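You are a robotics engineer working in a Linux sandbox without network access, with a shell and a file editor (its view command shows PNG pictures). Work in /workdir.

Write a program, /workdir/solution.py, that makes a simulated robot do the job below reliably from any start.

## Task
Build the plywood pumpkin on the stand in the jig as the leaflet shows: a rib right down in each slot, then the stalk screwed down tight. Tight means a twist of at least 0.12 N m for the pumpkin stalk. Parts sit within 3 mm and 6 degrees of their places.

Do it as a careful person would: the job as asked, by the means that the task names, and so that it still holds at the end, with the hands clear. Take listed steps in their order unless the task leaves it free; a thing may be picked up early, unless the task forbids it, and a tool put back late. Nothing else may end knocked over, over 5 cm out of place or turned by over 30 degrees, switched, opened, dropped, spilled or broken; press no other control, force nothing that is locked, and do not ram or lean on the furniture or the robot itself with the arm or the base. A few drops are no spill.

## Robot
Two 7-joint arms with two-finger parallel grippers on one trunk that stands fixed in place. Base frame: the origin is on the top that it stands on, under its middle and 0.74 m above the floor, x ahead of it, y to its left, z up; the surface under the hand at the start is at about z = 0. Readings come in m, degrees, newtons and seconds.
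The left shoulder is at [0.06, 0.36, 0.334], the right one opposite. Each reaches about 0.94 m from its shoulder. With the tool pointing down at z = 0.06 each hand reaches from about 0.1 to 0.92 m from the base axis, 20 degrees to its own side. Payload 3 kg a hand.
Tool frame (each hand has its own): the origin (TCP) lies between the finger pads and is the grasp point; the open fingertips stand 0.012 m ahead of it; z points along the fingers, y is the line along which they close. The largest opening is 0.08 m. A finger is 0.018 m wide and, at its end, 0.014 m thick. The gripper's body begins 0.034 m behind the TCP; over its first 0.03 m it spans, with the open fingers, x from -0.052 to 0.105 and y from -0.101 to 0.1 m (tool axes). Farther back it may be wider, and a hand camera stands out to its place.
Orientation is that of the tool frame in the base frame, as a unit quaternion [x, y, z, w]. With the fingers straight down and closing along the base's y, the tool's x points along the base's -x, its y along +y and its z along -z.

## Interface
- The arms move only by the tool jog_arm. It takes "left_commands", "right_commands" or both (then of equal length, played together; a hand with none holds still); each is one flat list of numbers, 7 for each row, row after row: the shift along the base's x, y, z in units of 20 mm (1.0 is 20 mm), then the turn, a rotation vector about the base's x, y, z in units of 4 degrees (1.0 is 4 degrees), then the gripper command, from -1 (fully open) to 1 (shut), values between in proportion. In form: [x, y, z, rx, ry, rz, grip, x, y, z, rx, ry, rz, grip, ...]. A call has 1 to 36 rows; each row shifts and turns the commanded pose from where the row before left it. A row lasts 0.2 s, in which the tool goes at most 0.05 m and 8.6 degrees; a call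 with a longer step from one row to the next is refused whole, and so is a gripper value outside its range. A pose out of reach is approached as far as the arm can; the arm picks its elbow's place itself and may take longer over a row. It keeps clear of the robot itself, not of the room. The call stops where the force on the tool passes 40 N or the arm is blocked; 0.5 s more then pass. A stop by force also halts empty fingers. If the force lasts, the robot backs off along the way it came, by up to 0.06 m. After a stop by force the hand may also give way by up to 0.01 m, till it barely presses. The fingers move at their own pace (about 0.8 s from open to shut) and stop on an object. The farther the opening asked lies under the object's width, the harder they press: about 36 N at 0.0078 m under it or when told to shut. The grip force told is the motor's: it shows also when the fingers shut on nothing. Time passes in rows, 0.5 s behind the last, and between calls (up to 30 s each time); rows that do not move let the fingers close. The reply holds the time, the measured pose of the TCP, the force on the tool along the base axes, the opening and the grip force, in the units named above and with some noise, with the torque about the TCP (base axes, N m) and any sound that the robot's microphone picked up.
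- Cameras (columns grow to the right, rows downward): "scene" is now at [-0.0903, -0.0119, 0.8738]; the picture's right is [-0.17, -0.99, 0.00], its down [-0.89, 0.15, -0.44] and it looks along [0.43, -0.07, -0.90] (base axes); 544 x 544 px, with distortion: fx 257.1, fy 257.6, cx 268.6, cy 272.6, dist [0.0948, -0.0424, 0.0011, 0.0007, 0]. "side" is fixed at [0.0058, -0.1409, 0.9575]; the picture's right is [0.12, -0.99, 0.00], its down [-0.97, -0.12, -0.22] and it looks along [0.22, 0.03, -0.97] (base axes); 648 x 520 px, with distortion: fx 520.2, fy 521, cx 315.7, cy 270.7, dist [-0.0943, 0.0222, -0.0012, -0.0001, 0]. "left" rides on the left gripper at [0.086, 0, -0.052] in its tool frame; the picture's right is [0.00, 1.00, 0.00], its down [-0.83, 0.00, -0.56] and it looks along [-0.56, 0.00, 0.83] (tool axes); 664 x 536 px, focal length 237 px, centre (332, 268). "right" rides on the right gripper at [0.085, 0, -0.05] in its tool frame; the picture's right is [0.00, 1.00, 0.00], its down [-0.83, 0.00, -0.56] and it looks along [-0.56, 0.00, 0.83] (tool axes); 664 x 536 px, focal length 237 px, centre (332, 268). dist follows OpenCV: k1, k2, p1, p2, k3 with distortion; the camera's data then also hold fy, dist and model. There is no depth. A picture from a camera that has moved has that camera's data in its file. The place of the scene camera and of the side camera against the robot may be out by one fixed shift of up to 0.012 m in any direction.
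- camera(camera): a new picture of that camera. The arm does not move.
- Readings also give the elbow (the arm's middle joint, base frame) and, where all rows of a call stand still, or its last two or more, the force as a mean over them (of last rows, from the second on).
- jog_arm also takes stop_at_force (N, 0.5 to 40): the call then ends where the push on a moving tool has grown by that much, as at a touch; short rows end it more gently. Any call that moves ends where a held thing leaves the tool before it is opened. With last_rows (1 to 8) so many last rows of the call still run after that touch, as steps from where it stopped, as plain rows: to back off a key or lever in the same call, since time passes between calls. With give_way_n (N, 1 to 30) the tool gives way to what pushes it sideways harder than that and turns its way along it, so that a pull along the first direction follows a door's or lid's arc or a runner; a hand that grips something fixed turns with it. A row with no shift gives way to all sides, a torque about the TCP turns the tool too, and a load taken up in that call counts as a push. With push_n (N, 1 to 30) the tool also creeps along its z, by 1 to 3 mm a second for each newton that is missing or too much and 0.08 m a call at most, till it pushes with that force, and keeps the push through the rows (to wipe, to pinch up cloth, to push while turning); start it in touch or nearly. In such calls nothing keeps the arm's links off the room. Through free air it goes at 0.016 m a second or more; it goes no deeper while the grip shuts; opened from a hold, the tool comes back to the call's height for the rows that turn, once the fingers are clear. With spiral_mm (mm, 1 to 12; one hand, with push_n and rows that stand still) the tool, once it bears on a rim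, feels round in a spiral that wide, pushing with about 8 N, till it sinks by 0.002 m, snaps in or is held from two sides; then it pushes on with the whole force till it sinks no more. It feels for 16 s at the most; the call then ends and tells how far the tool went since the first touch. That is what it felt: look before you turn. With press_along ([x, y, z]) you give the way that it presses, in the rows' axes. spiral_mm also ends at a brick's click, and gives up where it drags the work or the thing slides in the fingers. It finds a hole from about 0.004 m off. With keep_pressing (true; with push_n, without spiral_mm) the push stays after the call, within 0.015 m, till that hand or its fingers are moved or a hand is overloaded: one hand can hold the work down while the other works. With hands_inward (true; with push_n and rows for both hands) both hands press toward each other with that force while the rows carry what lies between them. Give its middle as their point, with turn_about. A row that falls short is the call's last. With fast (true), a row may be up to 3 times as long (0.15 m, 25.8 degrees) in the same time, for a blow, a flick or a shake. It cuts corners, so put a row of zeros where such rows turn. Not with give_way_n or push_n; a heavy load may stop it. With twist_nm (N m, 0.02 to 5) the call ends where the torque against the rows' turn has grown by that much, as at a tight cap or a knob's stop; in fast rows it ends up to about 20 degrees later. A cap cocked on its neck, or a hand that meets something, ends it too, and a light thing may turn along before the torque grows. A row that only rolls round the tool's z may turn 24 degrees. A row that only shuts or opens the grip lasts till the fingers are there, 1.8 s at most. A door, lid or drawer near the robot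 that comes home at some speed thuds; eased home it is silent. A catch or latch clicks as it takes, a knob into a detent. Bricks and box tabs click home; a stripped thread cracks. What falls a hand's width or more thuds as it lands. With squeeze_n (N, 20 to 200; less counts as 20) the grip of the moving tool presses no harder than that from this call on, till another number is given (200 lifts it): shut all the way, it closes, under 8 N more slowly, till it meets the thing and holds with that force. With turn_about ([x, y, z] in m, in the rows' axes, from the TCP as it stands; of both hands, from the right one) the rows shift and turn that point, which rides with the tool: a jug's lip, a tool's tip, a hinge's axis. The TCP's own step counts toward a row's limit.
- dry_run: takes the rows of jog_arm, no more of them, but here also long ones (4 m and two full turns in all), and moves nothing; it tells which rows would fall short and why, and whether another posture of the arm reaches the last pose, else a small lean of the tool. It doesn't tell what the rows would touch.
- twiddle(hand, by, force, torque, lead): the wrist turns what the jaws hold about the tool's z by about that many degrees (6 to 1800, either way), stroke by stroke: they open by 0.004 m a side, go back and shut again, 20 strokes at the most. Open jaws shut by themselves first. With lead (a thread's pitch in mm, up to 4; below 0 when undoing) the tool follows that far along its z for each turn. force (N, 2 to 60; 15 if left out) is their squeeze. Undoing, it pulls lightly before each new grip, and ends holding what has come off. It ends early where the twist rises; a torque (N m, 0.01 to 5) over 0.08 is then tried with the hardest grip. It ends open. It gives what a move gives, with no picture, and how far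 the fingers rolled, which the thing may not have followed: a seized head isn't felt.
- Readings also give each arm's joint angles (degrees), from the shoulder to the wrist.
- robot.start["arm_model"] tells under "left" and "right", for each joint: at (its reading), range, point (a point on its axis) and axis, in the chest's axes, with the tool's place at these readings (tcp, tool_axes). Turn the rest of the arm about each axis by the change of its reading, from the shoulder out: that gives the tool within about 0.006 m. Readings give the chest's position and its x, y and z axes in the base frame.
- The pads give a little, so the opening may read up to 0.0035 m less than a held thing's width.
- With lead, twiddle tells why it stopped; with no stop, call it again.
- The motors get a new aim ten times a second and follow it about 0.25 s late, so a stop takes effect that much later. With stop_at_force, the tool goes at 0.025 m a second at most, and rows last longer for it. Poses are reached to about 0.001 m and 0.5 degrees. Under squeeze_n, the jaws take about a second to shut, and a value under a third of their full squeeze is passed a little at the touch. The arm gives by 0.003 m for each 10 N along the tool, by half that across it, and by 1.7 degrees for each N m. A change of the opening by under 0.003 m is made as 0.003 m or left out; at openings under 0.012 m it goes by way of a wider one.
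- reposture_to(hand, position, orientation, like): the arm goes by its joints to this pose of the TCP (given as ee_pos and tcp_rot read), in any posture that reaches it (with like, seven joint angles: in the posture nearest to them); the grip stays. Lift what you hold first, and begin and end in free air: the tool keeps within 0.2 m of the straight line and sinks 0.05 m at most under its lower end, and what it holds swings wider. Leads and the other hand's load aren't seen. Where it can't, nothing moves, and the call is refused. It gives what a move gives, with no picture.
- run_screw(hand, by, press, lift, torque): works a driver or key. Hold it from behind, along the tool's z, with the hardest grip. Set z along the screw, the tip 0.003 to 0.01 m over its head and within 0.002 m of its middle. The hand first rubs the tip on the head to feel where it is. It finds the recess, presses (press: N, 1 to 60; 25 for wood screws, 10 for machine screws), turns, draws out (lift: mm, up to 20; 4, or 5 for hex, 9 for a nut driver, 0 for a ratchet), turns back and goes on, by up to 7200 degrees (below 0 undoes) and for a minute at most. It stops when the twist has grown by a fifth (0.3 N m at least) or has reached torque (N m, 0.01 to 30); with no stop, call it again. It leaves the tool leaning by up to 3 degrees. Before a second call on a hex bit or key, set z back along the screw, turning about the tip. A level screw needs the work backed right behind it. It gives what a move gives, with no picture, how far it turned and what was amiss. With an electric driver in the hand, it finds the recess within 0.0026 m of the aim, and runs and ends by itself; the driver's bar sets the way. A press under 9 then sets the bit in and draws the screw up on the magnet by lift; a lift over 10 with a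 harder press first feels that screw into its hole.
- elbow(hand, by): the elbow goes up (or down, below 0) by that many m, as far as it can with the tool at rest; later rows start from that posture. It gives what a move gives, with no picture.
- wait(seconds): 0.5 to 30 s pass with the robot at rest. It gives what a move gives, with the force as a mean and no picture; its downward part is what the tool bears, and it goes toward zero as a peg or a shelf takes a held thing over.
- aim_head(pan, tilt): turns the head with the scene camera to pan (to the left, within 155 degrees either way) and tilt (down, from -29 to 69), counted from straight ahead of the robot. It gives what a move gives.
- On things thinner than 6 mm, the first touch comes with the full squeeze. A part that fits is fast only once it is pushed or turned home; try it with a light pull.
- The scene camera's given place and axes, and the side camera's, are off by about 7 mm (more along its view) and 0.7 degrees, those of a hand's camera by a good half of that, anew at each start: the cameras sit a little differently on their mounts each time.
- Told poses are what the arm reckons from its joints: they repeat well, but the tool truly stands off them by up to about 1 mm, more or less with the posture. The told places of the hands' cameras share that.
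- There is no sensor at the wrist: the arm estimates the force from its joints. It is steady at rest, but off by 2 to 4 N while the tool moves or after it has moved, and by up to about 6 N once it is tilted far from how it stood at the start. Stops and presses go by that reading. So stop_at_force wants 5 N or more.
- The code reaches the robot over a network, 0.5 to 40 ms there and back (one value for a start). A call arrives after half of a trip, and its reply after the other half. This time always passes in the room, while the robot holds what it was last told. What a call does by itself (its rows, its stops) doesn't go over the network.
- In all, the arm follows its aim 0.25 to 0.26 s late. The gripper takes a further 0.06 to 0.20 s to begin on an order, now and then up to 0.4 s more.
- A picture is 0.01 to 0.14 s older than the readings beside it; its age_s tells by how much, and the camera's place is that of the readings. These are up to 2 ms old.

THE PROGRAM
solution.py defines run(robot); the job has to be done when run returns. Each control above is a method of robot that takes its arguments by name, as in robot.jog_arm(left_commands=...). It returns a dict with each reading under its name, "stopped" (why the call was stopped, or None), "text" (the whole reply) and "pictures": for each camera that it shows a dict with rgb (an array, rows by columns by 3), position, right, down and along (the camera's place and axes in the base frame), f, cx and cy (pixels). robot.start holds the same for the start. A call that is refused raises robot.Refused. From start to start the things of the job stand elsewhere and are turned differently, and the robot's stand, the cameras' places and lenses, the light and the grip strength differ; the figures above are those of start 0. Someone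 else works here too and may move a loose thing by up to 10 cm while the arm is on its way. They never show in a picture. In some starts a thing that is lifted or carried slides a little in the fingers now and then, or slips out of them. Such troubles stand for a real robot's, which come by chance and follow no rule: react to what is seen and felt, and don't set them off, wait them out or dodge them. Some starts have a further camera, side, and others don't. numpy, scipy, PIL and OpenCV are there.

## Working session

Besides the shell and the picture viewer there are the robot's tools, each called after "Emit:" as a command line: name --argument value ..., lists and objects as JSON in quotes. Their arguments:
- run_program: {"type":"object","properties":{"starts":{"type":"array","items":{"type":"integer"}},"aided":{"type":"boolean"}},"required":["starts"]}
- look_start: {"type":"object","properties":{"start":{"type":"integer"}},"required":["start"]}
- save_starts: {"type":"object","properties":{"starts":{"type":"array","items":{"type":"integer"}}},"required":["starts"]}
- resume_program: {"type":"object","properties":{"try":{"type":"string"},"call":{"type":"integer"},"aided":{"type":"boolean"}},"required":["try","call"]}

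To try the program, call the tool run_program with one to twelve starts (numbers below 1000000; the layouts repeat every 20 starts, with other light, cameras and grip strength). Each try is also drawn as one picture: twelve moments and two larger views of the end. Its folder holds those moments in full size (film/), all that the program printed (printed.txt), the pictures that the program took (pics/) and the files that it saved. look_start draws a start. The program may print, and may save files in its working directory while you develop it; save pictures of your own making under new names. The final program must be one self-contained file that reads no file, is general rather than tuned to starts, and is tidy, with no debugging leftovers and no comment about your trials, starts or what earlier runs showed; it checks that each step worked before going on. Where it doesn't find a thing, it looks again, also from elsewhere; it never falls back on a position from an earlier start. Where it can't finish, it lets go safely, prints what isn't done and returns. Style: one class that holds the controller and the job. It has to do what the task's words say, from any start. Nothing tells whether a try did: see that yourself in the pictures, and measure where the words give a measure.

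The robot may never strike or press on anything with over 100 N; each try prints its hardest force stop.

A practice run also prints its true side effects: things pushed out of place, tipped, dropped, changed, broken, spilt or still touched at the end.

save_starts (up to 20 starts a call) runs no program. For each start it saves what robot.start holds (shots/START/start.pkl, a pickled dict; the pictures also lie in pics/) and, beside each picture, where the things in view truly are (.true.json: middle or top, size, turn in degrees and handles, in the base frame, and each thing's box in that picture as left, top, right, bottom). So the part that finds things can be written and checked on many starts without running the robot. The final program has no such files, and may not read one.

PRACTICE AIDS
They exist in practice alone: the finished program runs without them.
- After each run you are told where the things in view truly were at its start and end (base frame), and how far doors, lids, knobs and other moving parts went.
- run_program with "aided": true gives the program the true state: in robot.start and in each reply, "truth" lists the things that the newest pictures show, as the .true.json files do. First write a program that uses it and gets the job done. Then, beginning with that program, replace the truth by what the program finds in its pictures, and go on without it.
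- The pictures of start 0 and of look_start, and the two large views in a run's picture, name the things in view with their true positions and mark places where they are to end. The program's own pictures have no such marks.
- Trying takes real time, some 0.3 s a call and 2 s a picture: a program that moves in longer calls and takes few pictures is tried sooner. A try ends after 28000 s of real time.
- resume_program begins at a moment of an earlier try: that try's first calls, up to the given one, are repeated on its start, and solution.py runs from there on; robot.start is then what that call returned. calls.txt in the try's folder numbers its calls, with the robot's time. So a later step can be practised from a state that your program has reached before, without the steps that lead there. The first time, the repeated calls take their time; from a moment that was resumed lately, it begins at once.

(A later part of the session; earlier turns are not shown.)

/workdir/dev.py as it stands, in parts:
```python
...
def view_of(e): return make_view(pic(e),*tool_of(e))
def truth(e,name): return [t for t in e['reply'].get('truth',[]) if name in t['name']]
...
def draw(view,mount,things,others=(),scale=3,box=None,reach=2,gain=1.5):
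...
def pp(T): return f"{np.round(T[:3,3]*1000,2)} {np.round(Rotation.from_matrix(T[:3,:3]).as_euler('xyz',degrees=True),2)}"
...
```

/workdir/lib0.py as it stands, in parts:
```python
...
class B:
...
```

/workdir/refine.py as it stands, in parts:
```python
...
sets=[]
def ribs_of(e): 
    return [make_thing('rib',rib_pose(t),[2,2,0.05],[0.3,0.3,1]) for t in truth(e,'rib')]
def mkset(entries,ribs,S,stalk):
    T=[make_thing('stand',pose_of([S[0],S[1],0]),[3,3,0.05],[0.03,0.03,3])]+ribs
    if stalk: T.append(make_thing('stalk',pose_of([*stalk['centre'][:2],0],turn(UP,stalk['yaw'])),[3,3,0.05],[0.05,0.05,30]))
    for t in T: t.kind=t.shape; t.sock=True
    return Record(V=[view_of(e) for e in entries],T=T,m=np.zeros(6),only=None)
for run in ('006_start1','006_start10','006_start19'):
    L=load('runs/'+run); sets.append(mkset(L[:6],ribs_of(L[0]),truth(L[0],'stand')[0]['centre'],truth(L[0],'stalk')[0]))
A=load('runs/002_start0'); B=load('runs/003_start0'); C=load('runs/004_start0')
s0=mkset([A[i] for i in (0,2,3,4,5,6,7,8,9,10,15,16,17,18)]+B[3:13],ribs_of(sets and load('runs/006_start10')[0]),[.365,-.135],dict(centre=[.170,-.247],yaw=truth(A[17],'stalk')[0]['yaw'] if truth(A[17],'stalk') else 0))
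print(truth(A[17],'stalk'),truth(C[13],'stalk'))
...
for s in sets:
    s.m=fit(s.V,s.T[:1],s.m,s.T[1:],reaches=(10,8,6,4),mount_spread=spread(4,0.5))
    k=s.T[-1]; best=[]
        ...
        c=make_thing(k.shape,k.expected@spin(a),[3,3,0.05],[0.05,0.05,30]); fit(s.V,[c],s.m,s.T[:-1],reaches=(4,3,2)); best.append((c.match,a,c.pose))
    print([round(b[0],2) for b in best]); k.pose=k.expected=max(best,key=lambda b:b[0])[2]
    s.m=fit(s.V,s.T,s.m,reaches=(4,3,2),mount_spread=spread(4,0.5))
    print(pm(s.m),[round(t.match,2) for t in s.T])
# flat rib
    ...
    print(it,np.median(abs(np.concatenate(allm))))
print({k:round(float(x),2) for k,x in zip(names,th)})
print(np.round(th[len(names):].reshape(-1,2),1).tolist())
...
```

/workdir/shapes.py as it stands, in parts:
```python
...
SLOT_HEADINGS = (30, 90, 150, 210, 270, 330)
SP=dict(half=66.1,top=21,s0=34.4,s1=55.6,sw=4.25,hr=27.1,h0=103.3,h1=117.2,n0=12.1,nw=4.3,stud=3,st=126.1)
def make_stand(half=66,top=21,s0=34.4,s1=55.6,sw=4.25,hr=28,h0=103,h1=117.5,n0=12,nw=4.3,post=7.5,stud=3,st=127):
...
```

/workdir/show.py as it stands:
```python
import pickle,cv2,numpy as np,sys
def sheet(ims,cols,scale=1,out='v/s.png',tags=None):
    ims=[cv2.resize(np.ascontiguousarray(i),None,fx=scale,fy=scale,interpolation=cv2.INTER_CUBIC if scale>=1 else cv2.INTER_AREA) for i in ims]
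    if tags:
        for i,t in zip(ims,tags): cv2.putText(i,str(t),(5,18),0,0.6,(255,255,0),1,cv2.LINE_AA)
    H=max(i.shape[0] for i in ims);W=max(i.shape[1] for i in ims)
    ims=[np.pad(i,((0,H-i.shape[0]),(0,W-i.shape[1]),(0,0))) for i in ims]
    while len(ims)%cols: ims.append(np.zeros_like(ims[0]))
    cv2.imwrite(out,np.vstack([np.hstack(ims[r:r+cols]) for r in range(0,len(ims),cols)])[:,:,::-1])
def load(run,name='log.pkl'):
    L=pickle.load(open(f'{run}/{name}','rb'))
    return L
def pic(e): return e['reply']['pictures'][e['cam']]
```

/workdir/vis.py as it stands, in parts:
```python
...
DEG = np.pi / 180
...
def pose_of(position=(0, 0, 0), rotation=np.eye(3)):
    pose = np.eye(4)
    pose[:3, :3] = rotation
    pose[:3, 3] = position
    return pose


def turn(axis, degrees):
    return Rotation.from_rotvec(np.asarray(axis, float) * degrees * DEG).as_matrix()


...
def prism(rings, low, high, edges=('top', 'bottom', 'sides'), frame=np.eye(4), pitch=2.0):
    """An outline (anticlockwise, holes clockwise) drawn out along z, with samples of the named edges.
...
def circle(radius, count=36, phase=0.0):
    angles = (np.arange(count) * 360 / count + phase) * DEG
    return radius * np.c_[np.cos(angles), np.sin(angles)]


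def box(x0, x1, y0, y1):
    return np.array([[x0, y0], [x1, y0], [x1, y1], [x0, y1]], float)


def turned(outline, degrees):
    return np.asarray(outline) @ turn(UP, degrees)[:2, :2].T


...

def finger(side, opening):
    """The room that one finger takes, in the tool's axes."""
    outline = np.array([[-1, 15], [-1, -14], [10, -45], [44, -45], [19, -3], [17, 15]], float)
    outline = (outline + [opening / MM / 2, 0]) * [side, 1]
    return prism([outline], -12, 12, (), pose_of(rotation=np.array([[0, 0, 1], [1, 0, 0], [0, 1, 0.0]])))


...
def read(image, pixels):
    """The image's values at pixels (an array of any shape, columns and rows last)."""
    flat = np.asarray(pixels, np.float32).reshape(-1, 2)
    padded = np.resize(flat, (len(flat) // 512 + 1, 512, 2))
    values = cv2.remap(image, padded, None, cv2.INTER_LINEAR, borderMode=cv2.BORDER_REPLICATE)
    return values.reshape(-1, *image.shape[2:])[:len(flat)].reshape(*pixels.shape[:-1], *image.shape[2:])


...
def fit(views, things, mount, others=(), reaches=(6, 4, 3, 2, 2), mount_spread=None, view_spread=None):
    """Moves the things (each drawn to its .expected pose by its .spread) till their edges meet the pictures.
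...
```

View /workdir/v/s.png

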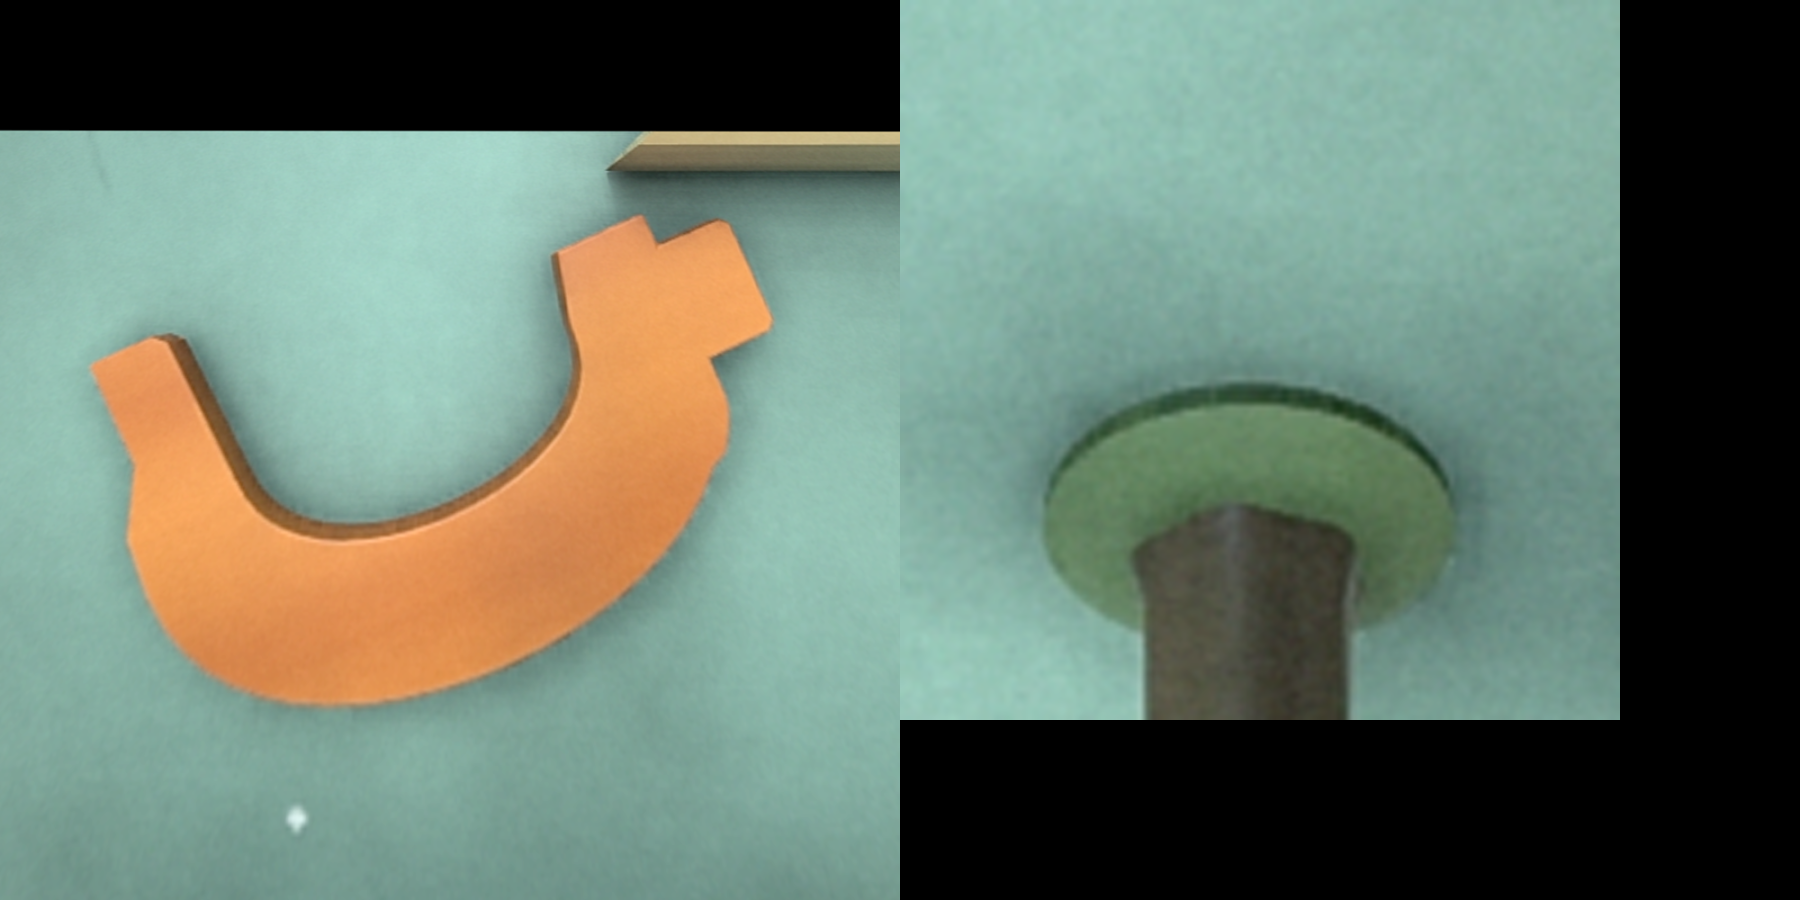

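```bash
cd /workdir; sed -i 's/^KP=.*/KP=dict(af=24.1,dr=24.9,dz=4,af0=27.1,z0=10.1,sh=39.3,af2=21.2,top=42)/' shapes.py; sed -i 's/print(\[round(b\[0\],2) for b in best\])/print(np.round([b[0] for b in best],2))/; s/\[round(t.match,2) for t in s.T\]/np.round([t.match for t in s.T],2)/' refine.py; time python refine.py
```

```text
[{'name': 'pumpkin stalk', 'centre': [0.17, -0.247, 0.021], 'size': [0.05, 0.05, 0.042], 'yaw': -78.0, 'tilt': 0, 'foot_top_z': [0.0, 0.042]}] [{'name': 'pumpkin stalk', 'centre': [0.17, -0.247, 0.021], 'size': [0.05, 0.05, 0.042], 'yaw': -78.0, 'tilt': 0, 'foot_top_z': [0.0, 0.042]}]
[0.66 0.67 0.64 0.63 0.67 0.68]
[ 1.39 -1.51 -9.41] [-0.43  0.03 -0.73] [0.91 0.87 0.87 0.9  0.92 0.93 0.88 0.68]
[0.62 0.59 0.61 0.62 0.62 0.63]
[-1.72  2.57 -2.91] [ 0.02  0.1  -0.23] [0.88 0.87 0.86 0.92 0.9  0.94 0.87 0.63]
[0.55 0.56 0.56 0.53 0.55 0.54]
[-3.2  -1.4  -2.07] [-0.2  -0.07  0.03] [0.92 0.89 0.9  0.92 0.91 0.94 0.89 0.6 ]
[0.44 0.43 0.45 0.45 0.46 0.47]
[-1.79 -2.53  3.4 ] [ 0.03 -0.04 -0.19] [0.85 0.84 0.86 0.85 0.85 0.82 0.88 0.47]
[np.float64(0.6310278196568776), np.float64(0.04953715930860038), np.float64(0.14071711568668066), np.float64(0.11514346543452435)]
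0 0.29715846478939606
1 0.1610837802290141
2 0.14817570149891252
3 0.14669796824450032
4 0.14460042119023125
5 0.14387512952085035
6 0.14247682690623828
{'half': 65.89, 'top': 41.64, 's0': 33.79, 's1': 55.19, 'sw': 4.24, 'hr': 26.92, 'h0': 103.76, 'h1': 117.66, 'n0': 11.61, 'nw': 4.26, 'stud': 3.05, 'st': 126.1, 'af': 21.55, 'dr': 25.06, 'dz': 2.82, 'af0': 24.67, 'z0': 10.1, 'sh': 39.3, 'af2': 20.23, 'th': 3.88}
[[12.7, 105.2], [14.8, 104.1], [42.6, 103.0], [47.0, 101.9], [51.4, 99.2], [55.5, 94.4], [58.6, 88.2], [60.6, 80.6], [61.4, 71.7], [60.5, 62.1], [57.9, 53.4], [54.3, 47.2], [49.7, 42.8], [44.6, 40.7], [38.8, 40.1], [28.2, 37.2], [28.1, 22.0], [35.0, 21.7], [34.7, 10.6], [35.7, 9.5], [53.6, 9.6], [54.6, 10.8], [55.5, 22.0], [62.2, 22.1], [66.8, 23.8], [70.2, 26.3], [71.9, 29.1], [77.5, 35.6], [81.5, 42.9], [84.7, 51.6], [86.7, 61.6], [87.6, 72.9], [86.9, 84.3], [85.1, 93.2], [82.7, 101.0], [79.2, 108.2], [75.0, 114.3], [70.0, 119.1], [64.2, 122.5], [58.3, 124.0], [52.3, 124.4], [46.5, 124.0], [41.9, 123.4], [31.0, 117.2], [12.6, 117.1]]
[ 1.54 -1.12 -9.24] [-0.39  0.   -0.66] | [ 363.8  -135.53   -0.01] [0.   0.03 0.02]
    [[0.1, 1.1], [0.1, 1.3], [0.2, 1.2], [1.0, -1.2], [0.9, -1.4], [0.9, -1.4], [0.3, -0.1]]
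  verr [0.04 0.11 0.1 ] [0.03 0.03 0.03]
[-1.46  2.59 -2.72] [ 0.01  0.04 -0.2 ] | [ 364.06 -135.14    0.02] [-0.01  0.01  0.  ]
    [[0.5, 0.6], [0.5, 0.8], [0.4, 0.9], [0.7, -1.0], [0.8, -1.2], [0.8, -1.2], [0.1, 0.4]]
  verr [0.03 0.05 0.07] [0.01 0.03 0.02]
[-2.86 -1.46 -1.49] [-0.22 -0.14  0.09] | [ 365.1  -186.09   -0.  ] [-0.01  0.03  0.02]
    [[-0.6, -0.1], [-0.6, 0.1], [-0.5, 0.1], [1.6, 0.1], [1.5, -0.1], [1.5, -0.1], [-0.2, 0.4]]
  verr [0.19 0.07 0.08] [0.02 0.03 0.04]
[-1.54 -2.37  3.35] [ 0.03 -0.09 -0.2 ] | [ 365.43 -134.97   -0.  ] [-0.05  0.01 -0.12]
    [[0.8, -0.7], [0.6, -0.6], [0.5, -0.5], [0.4, 0.3], [0.6, 0.2], [0.8, 0.0], [0.1, -0.7], [0.3, 0.0]]
  verr [0.16 0.14 0.2 ] [0.02 0.03 0.03]
real	0m29.827s
user	0m38.230s
sys	0m0.638s
```

```bash
cd /workdir; python -c "
import numpy as np; print(np.round(np.load('th.npy')[:21],2))"
```

```text
[ 65.89  21.31  33.79  55.19   4.24  26.92 103.76 117.66  11.61   4.26
   3.05 126.1   21.55  25.06   2.82  24.67  10.1   39.3   20.23  41.64
   3.88]
```

View /workdir/v/s.png

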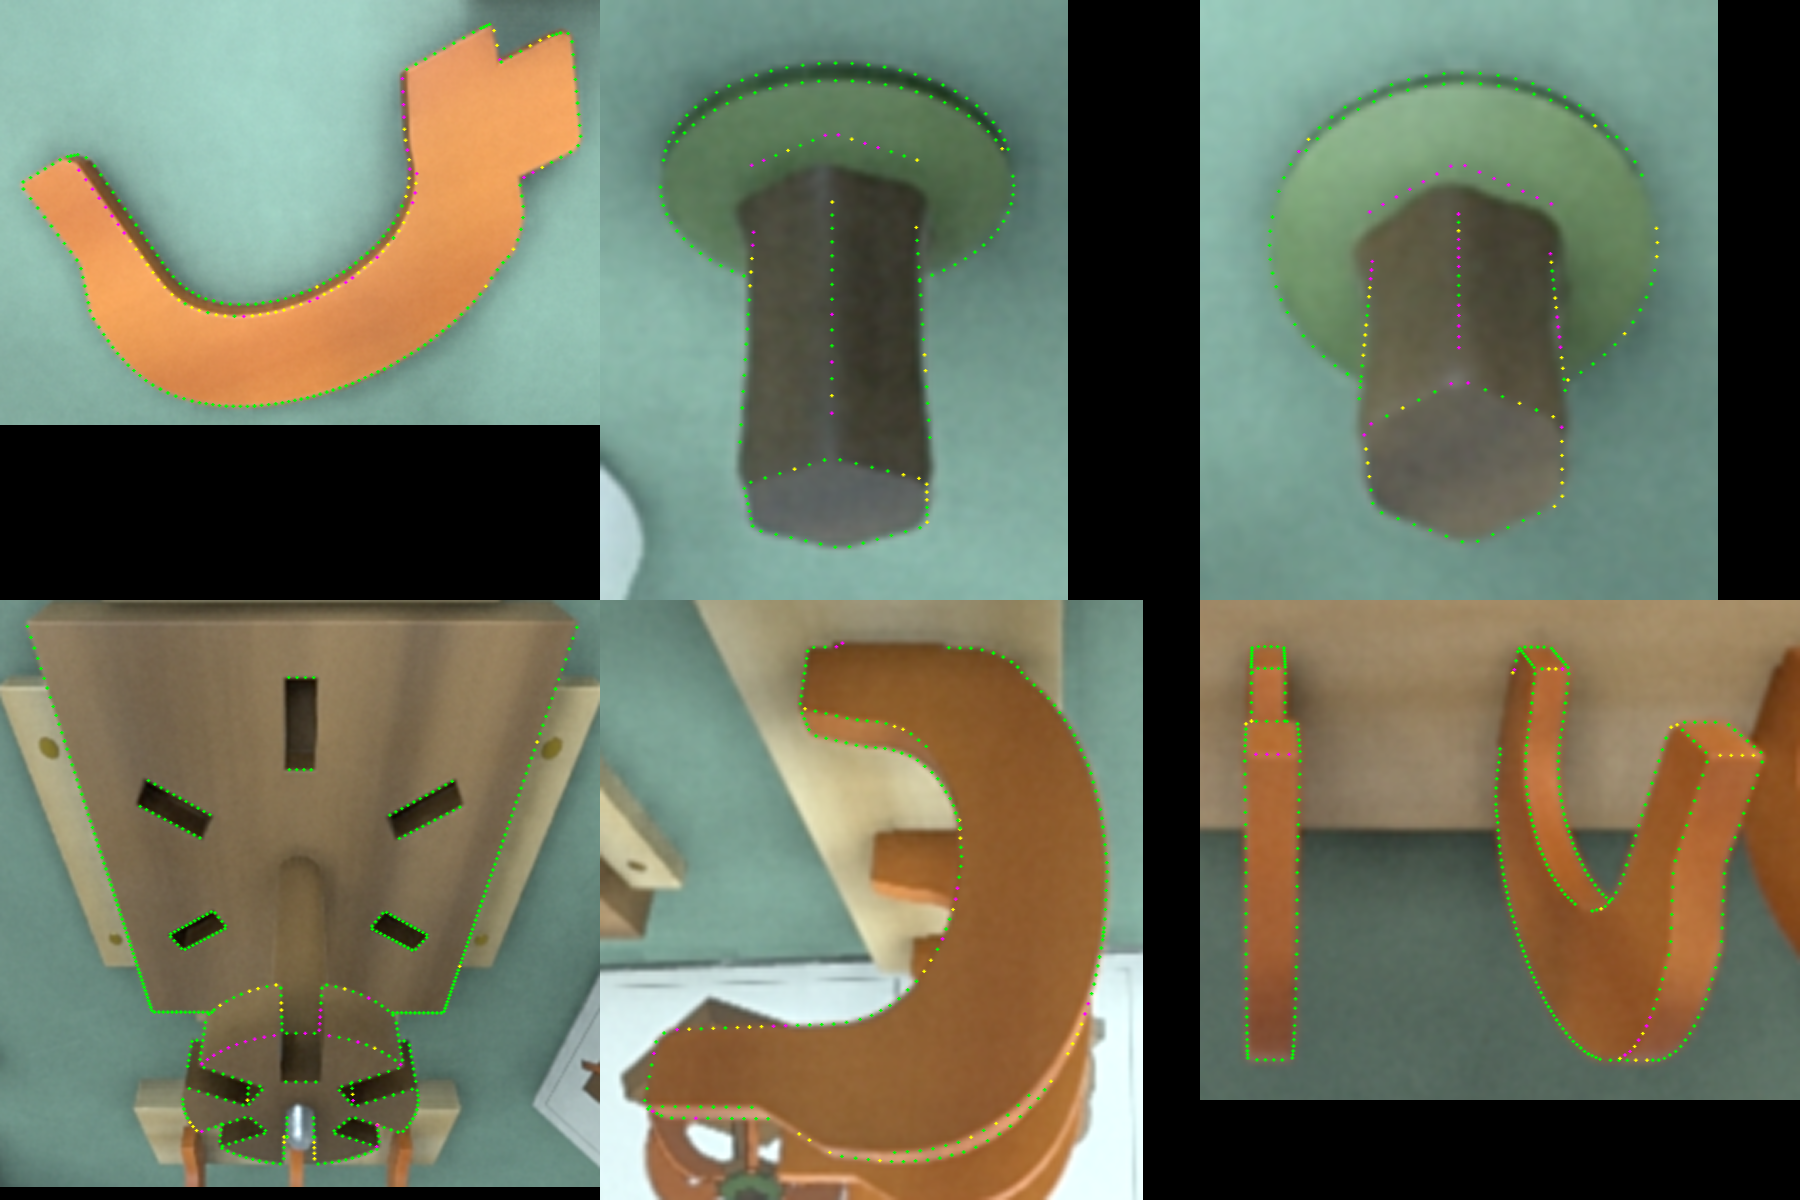

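```bash
cd /workdir; python - <<'E'
import numpy as np
th=np.load('th.npy')
s=open('shapes.py').read()
s=s[:s.index('KP=')]+'''KP=dict(af=21.55,dr=25.06,dz=2.85,af0=24.1,zf=7.1,ph=0.1,ph2=0.1,z0=14.1,sh=38.3,af2=20.2,top=41.7)
def make_stalk(af=24,dr=22,dz=4,af0=27,zf=7,ph=0,ph2=0,z0=10,sh=39,af2=21,top=42):
    H=lambda a,p=0:[circle(a/np.sqrt(3),6,p*5)]
    return [prism([circle(dr,36)],0,dz,('top','bottom')),prism(H(af0,ph),zf,zf+1,('bottom',)),prism(H(af),z0,sh,('sides',)),prism(H(af2,ph2),sh,top,('top',)),prism(H(af),dz,z0,())]
'''
s=s.replace("SP=dict(half=66.1,top=21,s0=34.4,s1=55.6,sw=4.25,hr=27.1,h0=103.3,h1=117.2,n0=12.1,nw=4.3,stud=3,st=126.1)","SP=dict(half=65.9,top=21.3,s0=33.8,s1=55.2,sw=4.25,hr=26.9,h0=103.75,h1=117.65,n0=11.6,nw=4.26,stud=3.05,st=126.1)")
open('shapes.py','w').write(s)
s=open('refine.py').read()
s=s.replace("sets.append(mkset(L[:6],ribs_of(L[0]),truth(L[0],'stand')[0]['centre'],truth(L[0],'stalk')[0]))","""sets.append(mkset(L[:6],ribs_of(L[0]),truth(L[0],'stand')[0]['centre'],truth(L[0],'stalk')[0]))
    for e in L:
        if e['tag']=='stalkpre' and run!='006_start10': v=view_of(e); v.only=sets[-1].T[-1:]; sets[-1].V.append(v)""")
s=s.replace("fit(s.V,s.T[:1]","fit(s.V[:6],s.T[:1]").replace("s.m=fit(s.V,s.T,s.m","s.m=fit([v for v in s.V if not hasattr(v,'only')],s.T,s.m")
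s=s.replace("print({k:round(float(x),2) for k,x in zip(names,th)})","print([(k,round(float(x),2)) for k,x in zip(names,th)])")
s=s[:s.index('sheet([')]+"print([pp(s.T[7].pose) for s in sets]); sheet([draw(s0.V[i],s0.m,[s0.T[-2]],[],500,gain=2) for i in (10,11,12,6)]+[draw(sets[0].V[i],sets[0].m,[sets[0].T[-1]],[],500,gain=2) for i in (-1,-2)]+[draw(sets[1].V[i],sets[1].m,[sets[1].T[-1]],[],500,gain=2) for i in (5,4)],4)\n"
open('refine.py','w').write(s)
E
python refine.py | tail -13
```

```text
[ 1.6  -1.07 -9.22] [-0.38 -0.01 -0.63] | [ 363.85 -135.53   -0.01] [ 0.    0.03 -0.01]
    [[0.1, 1.0], [0.1, 1.2], [0.2, 1.1], [0.9, -1.2], [0.9, -1.4], [0.9, -1.4], [0.2, -0.2]]
  verr [0.08 0.11 0.07] [0.03 0.02 0.03]
[-1.46  2.61 -2.74] [ 0.01  0.04 -0.2 ] | [ 364.07 -135.14    0.02] [-0.01  0.01  0.  ]
    [[0.5, 0.6], [0.5, 0.8], [0.4, 0.9], [0.7, -1.0], [0.8, -1.2], [0.8, -1.2], [0.2, 0.1]]
  verr [0.04 0.05 0.07] [0.01 0.03 0.02]
[-2.85 -1.42 -1.49] [-0.21 -0.14  0.09] | [ 365.11 -186.09   -0.  ] [-0.01  0.03  0.02]
    [[-0.6, -0.1], [-0.6, 0.1], [-0.6, 0.1], [1.6, 0.1], [1.6, -0.1], [1.5, -0.1], [0.1, -0.1]]
  verr [0.19 0.07 0.09] [0.02 0.03 0.04]
[-1.53 -2.35  3.34] [ 0.04 -0.09 -0.2 ] | [ 365.42 -134.97   -0.  ] [-0.05  0.01 -0.12]
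    [[0.8, -0.7], [0.6, -0.6], [0.5, -0.5], [0.4, 0.3], [0.6, 0.1], [0.8, 0.0], [-0.2, -0.3], [0.3, 0.0]]
  verr [0.16 0.14 0.2 ] [0.02 0.03 0.03]
['[ 185.89 -118.17    0.01] [  0.01  -0.01 -50.9 ]', '[ 238.24 -207.23   -0.03] [   0.      0.   -142.41]', '[ 136.79 -258.66   -0.01] [ -0.     0.01 159.7 ]', '[ 169.99 -246.82   -0.08] [  0.    -0.01 -23.76]']
```

View /workdir/v/s.png

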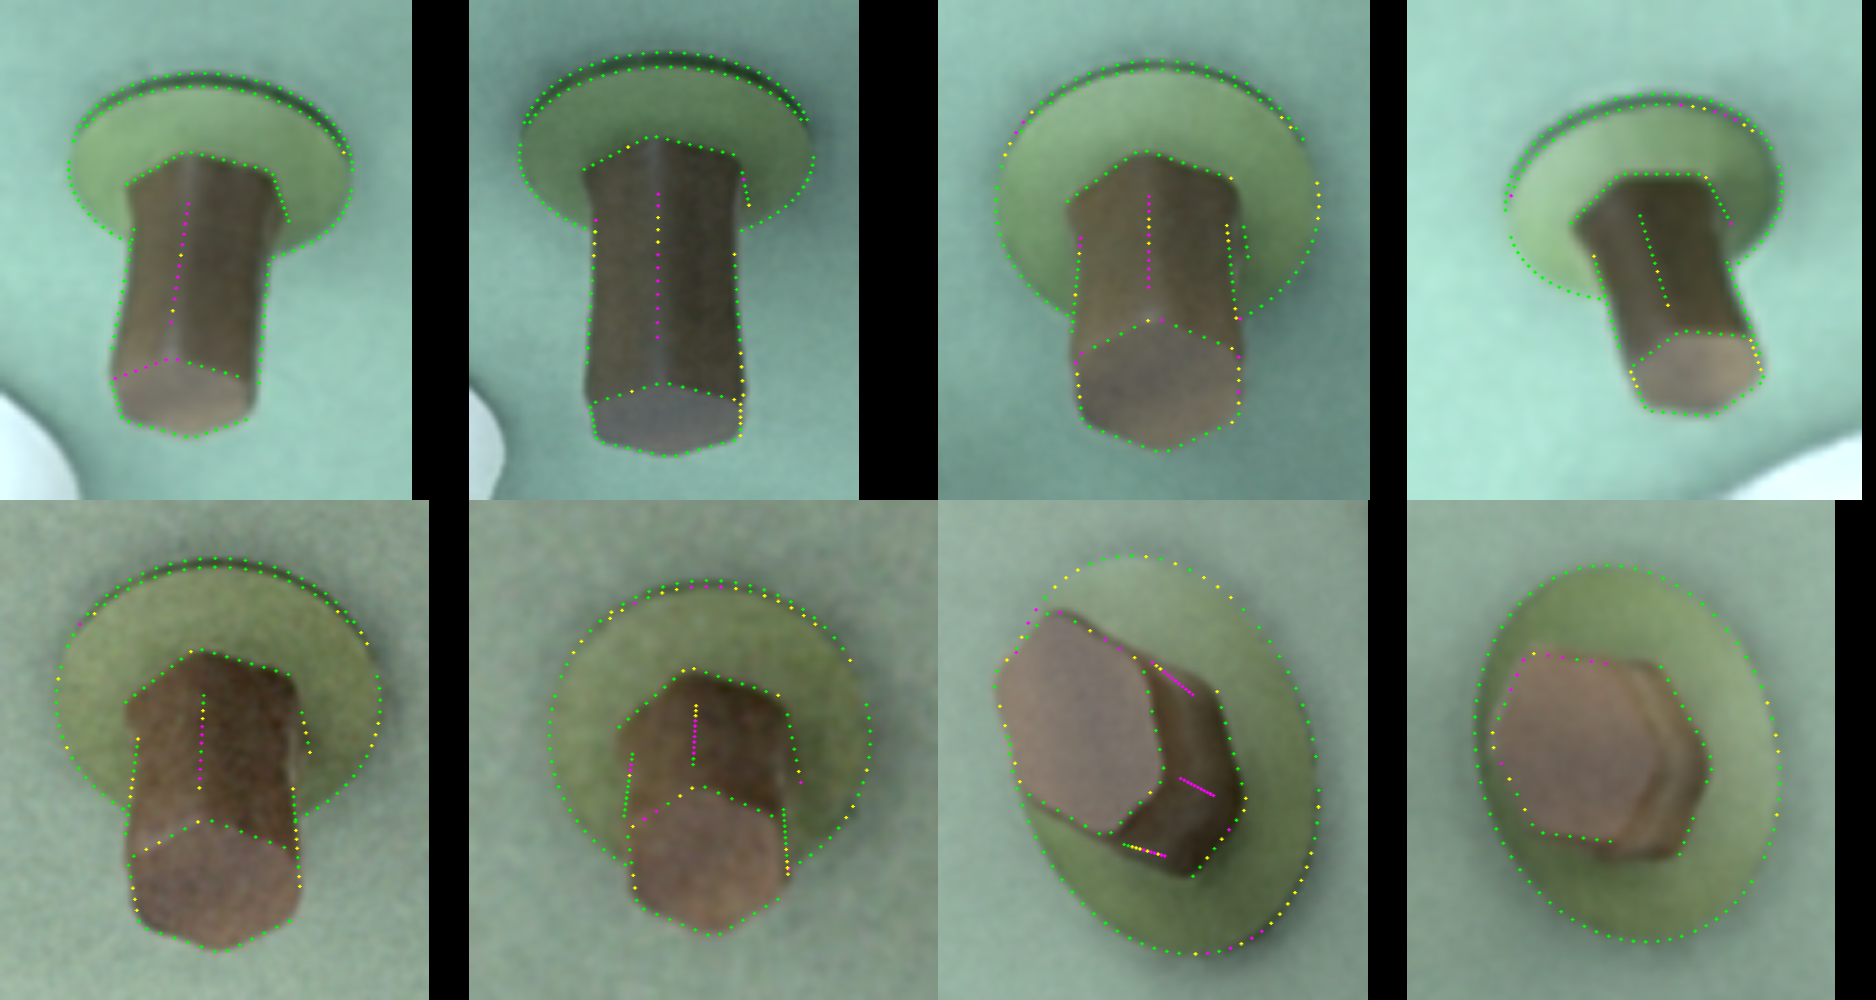

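```bash
cd /workdir; python -c "
import numpy as np; from shapes import *
th=np.load('th.npy'); print([(k,round(float(x),2)) for k,x in zip(list(SP)+list(KP)+['th'],th)]); print(np.round(th[len(SP)+len(KP)+1:].reshape(-1,2),1).tolist())"
```

```text
[('half', 65.88), ('top', 21.33), ('s0', 33.79), ('s1', 55.19), ('sw', 4.24), ('hr', 26.92), ('h0', 103.78), ('h1', 117.68), ('n0', 11.61), ('nw', 4.26), ('stud', 3.05), ('st', 126.1), ('af', 20.86), ('dr', 25.06), ('dz', 2.82), ('af0', 26.04), ('zf', 7.86), ('ph', 0.69), ('ph2', -0.7), ('z0', 14.1), ('sh', 38.3), ('af2', 20.02), ('top', 41.71), ('th', 3.88)]
[[12.7, 105.3], [14.6, 104.1], [42.6, 103.0], [47.0, 101.9], [51.4, 99.2], [55.5, 94.4], [58.6, 88.2], [60.6, 80.6], [61.4, 71.7], [60.5, 62.1], [57.9, 53.4], [54.3, 47.2], [49.6, 42.8], [44.6, 40.7], [38.8, 40.1], [28.2, 37.2], [28.1, 22.0], [35.0, 21.7], [34.7, 10.6], [35.7, 9.5], [53.6, 9.6], [54.6, 10.8], [55.5, 22.0], [62.2, 22.1], [66.8, 23.8], [70.2, 26.3], [71.9, 29.1], [77.5, 35.6], [81.5, 42.9], [84.7, 51.6], [86.7, 61.6], [87.6, 72.9], [86.9, 84.3], [85.1, 93.2], [82.7, 101.0], [79.2, 108.2], [75.0, 114.3], [70.0, 119.1], [64.2, 122.5], [58.3, 124.0], [52.3, 124.5], [46.5, 124.0], [41.9, 123.4], [31.0, 117.2], [12.6, 117.1]]
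```

```bash
cd /workdir
python - <<'E'
s=open('vis.py').read()
add='''

SLOT_HEADINGS = np.arange(30, 360, 60)
BASE_TOP, HUB_TOP, STUD_TOP = 21.3, 117.7, 127.0


def stand_shape():
    """The square base with its slots, the post, the notched hub and the stud."""
    slots = [turned(box(33.8, 55.2, -4.25, 4.25)[::-1], angle) for angle in SLOT_HEADINGS]
    arc = np.linspace(9.1, 50.9, 6) * DEG
    sector = np.r_[[[11.6, -4.25], [11.6, 4.25]], 26.9 * np.c_[np.cos(arc), np.sin(arc)]]
    return [prism([box(-65.9, 65.9, -65.9, 65.9)] + slots, 0, BASE_TOP, ['top']),
            prism([circle(7.5)], BASE_TOP, 103.8, []),
            prism([np.vstack([turned(sector, angle) for angle in SLOT_HEADINGS])], 103.8, HUB_TOP),
            prism([circle(3.05, 16)], HUB_TOP, STUD_TOP - 1, ['sides'])]


# A rib's axes are those of its slot: x outward from the stand's middle, z up from the table.
RIB_OUTLINE = np.array([
    [12.3, 105.3], [14.2, 104.1], [42.2, 103.0], [46.6, 101.9], [51.0, 99.2], [55.1, 94.4], [58.2, 88.2],
    [60.2, 80.6], [61.0, 71.7], [60.1, 62.1], [57.5, 53.4], [53.9, 47.2], [49.2, 42.8], [44.2, 40.7],
    [38.4, 40.1], [27.8, 37.2], [27.8, 22.0], [34.5, 22.0], [34.5, 10.8], [35.5, 9.6], [53.5, 9.6],
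    [54.5, 10.8], [54.5, 22.0], [61.8, 22.0], [66.4, 23.8], [69.8, 26.3], [71.5, 29.1], [77.1, 35.6],
    [81.1, 42.9], [84.3, 51.6], [86.3, 61.6], [87.2, 72.9], [86.5, 84.3], [84.7, 93.2], [82.3, 101.0],
    [78.8, 108.2], [74.6, 114.3], [69.6, 119.1], [63.8, 122.5], [57.9, 124.0], [51.9, 124.5], [46.1, 124.0],
    [41.5, 123.4], [30.6, 117.2], [12.3, 117.1]])
RIB_PLANE = pose_of(rotation=turn([1, 0, 0], 90))
RIB = [prism([RIB_OUTLINE], -3.9, 3.9, frame=RIB_PLANE)]
SLOTTED_RIB = RIB + [prism([box(15, 80, -25, 25)], 0, 20.5, [])]
STAND = stand_shape()
STALK = [prism([circle(25.05)], 0, 2.8, ['top', 'bottom']),
         prism([circle(15.0, 6, 3.5)], 7.9, 8.9, ['bottom']),
         prism([circle(12.0, 6)], 2.8, 14.0, []),
         prism([circle(12.0, 6)], 14.0, 38.3, ['sides']),
         prism([circle(11.55, 6, -3.5)], 38.3, 41.7, ['top'])]


def finger('''
s=s.replace("\n\ndef finger(",add,1)
open('vis.py','w').write(s)
s=open('dev.py').read().replace("; from shapes import *","")
open('dev.py','w').write(s)
E
cat > t5.py <<'E'
from dev import *
for k in range(20):
    s=pickle.load(open(f'shots/{k}/start.pkl','rb'))
    out=[]
    for cam in ('left','right'):
        p=s['pictures'][cam]; im=cv2.GaussianBlur(p['rgb'].astype(np.float32),(0,0),1)+8
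        l=np.log(im); a=l[...,0]-l[...,1]; b=l[...,2]-l[...,1]
        palm=np.median(a[480:520,100:560]),np.median(b[480:520,100:560]),np.median(im[480:520,100:560])
        g=(a[:440]<palm[0]-0.12)&(b[:440]<palm[1]-0.05)
        o=(a>palm[0]+0.5)
        f=lambda m,A,B,I:f"{np.median(A[m]):5.2f} {np.median(B[m]):5.2f} {np.median(I[m]):4.0f} n{m.sum():6d}" if m.sum()>50 else '-'*24
        out.append(f"palm {palm[0]:5.2f} {palm[1]:5.2f} {palm[2]:4.0f} tab {f(g,a[:440],b[:440],im[:440,:,1])} or {f(o,a,b,im[...,0])}")
    print(k,out[0],np.round(s['left_ee_pos'],2),np.round(s['right_ee_pos'],2),np.round(Rotation.from_quat(s['left_tcp_rot']).as_matrix()[:,0],1))
E
python t5.py; df -h /workdir | tail -1
```

```text
0 palm -0.14  0.01  119 tab -0.29 -0.09  111 n 77827 or  0.43 -0.44  104 n  9000 [0.48 0.03 0.26] [ 0.35 -0.33  0.36] [-1.  0.  0.]
1 palm -0.01  0.01  157 tab -0.15 -0.14   96 n 64436 or  0.56 -0.45  112 n  6025 [0.56 0.04 0.27] [ 0.5  -0.35  0.34] [-1.  0.  0.]
2 palm -0.05  0.08  133 tab -0.18 -0.09   81 n 19494 or  0.53 -0.38   82 n  4300 [ 0.6  -0.01  0.32] [ 0.42 -0.42  0.35] [-1.  0.  0.]
3 palm -0.03  0.02  127 tab -0.17 -0.09   86 n 71342 or  0.52 -0.36   85 n  2594 [0.61 0.12 0.3 ] [ 0.51 -0.42  0.27] [-1.  0.  0.]
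4 palm -0.04  0.03  143 tab -0.16 -0.12   86 n 19848 or  0.53 -0.36   89 n  1014 [0.67 0.01 0.25] [ 0.49 -0.4   0.31] [-1.  0.  0.]
5 palm  0.02  0.05  163 tab ------------------------ or  0.61 -0.40  123 n  5718 [0.68 0.01 0.27] [ 0.38 -0.41  0.27] [-1.  0. -0.]
6 palm -0.05  0.06  161 tab -0.18 -0.09   97 n 59125 or  0.53 -0.41  116 n  7870 [0.55 0.1  0.25] [ 0.44 -0.33  0.25] [-1. -0.  0.]
7 palm  0.01 -0.02   99 tab -0.13 -0.14   82 n 40245 or  0.56 -0.39   98 n  5255 [0.67 0.05 0.26] [ 0.52 -0.42  0.25] [-1.  0.  0.]
8 palm -0.04  0.05   95 tab -0.17 -0.08   98 n 34174 or  0.51 -0.33   91 n  3945 [0.61 0.03 0.28] [ 0.4  -0.39  0.26] [-1.  0.  0.]
9 palm  0.01 -0.00  153 tab -0.13 -0.14   69 n 18361 or  0.61 -0.51  112 n  6929 [0.53 0.   0.34] [ 0.41 -0.41  0.35] [-1.  0.  0.]
10 palm -0.05  0.03  121 tab -0.19 -0.11   82 n 64901 or  0.51 -0.39   88 n  3071 [0.66 0.03 0.28] [ 0.42 -0.37  0.34] [-1.  0.  0.]
11 palm -0.06  0.05  140 tab -0.19 -0.10   86 n 40187 or  0.50 -0.37   90 n  4431 [0.61 0.07 0.28] [ 0.5  -0.44  0.31] [-1.  0.  0.]
12 palm -0.05  0.05  112 tab -0.19 -0.05  113 n  1688 or  0.49 -0.31   91 n  2833 [0.69 0.05 0.29] [ 0.4  -0.34  0.31] [-1.  0.  0.]
13 palm -0.01  0.04  142 tab -0.15 -0.08   80 n 27627 or  0.53 -0.35   80 n  5481 [ 0.61 -0.04  0.27] [ 0.4  -0.38  0.34] [-1.  0.  0.]
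14 palm -0.06  0.02  113 tab -0.21 -0.10   90 n 69274 or  0.49 -0.43   88 n  4348 [0.59 0.07 0.34] [ 0.37 -0.42  0.3 ] [-1.  0.  0.]
15 palm  0.03  0.03  152 tab -0.11 -0.12   73 n 24813 or  0.59 -0.43  115 n  4870 [0.56 0.   0.34] [ 0.52 -0.38  0.35] [-1.  0.  0.]
16 palm -0.04  0.03  145 tab -0.18 -0.10   90 n 77610 or  0.53 -0.44  101 n  4553 [0.53 0.09 0.3 ] [ 0.46 -0.35  0.32] [-1. -0. -0.]
17 palm  0.01 -0.05  133 tab -0.12 -0.19  101 n 51143 or  0.57 -0.51  106 n  6952 [0.57 0.09 0.28] [ 0.55 -0.43  0.27] [-1. -0. -0.]
18 palm -0.01  0.02  119 tab -0.16 -0.09   91 n 64303 or  0.53 -0.35   92 n  3966 [0.6  0.07 0.28] [ 0.47 -0.4   0.35] [-1.  0.  0.]
19 palm -0.03  0.00  178 tab -0.17 -0.13  116 n 63631 or  0.54 -0.48  123 n  5134 [0.52 0.   0.28] [ 0.32 -0.46  0.31] [-1.  0.  0.]
/dev/vda        252G  1.8G   80G   3% /
```

```bash
cd /workdir; cat > t5.py <<'E'
from dev import *
ims=[]
for run,idx in (('006_start1',(0,1,31)),('006_start10',(0,3,34)),('006_start19',(0,4,30)),('002_start0',(18,7,15))):
    L=load('runs/'+run)
    for i in idx:
        im=cv2.GaussianBlur(pic(L[i])['rgb'].astype(np.float32),(0,0),0.8)+8
        l=np.log(im); palm=np.median(l[480:520,100:560],(0,1))
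        if i==idx[0]: w=palm
        print(run,i,np.round(palm-palm[1],2),np.round(palm[1],2))
        l=l-w; a=l[...,0]-l[...,1]; b=l[...,2]-l[...,1]
        o=((a-0.35)/0.2).clip(0,1)
        olive=((-b-0.22)/0.1).clip(0,1)*((0.03-a)/0.06).clip(0,1)
        brown=((a-0.0)/0.08).clip(0,1)*(1-o)*((-0.6-l[...,1])/0.3).clip(0,1)
        ims.append((np.dstack([o,olive,brown])*200+0.3*im).clip(0,255).astype(np.uint8)[:460])
sheet(ims,3,0.8)
E
python t5.py
```

```text
006_start1 0 [-0.01  0.    0.02] 5.17
006_start1 1 [ 0.01  0.   -0.  ] 4.92
006_start1 31 [ 0.02  0.   -0.01] 4.79
006_start10 0 [-0.06  0.    0.04] 4.91
006_start10 3 [-0.05  0.    0.02] 4.72
006_start10 34 [-0.04  0.    0.01] 4.59
006_start19 0 [-0.02  0.    0.  ] 5.18
006_start19 4 [-0.05  0.   -0.02] 4.96
006_start19 30 [-0.03  0.   -0.01] 4.87
002_start0 18 [-0.14  0.    0.02] 4.71
002_start0 7 [-0.1   0.   -0.02] 4.67
002_start0 15 [-0.15  0.    0.03] 4.66
```

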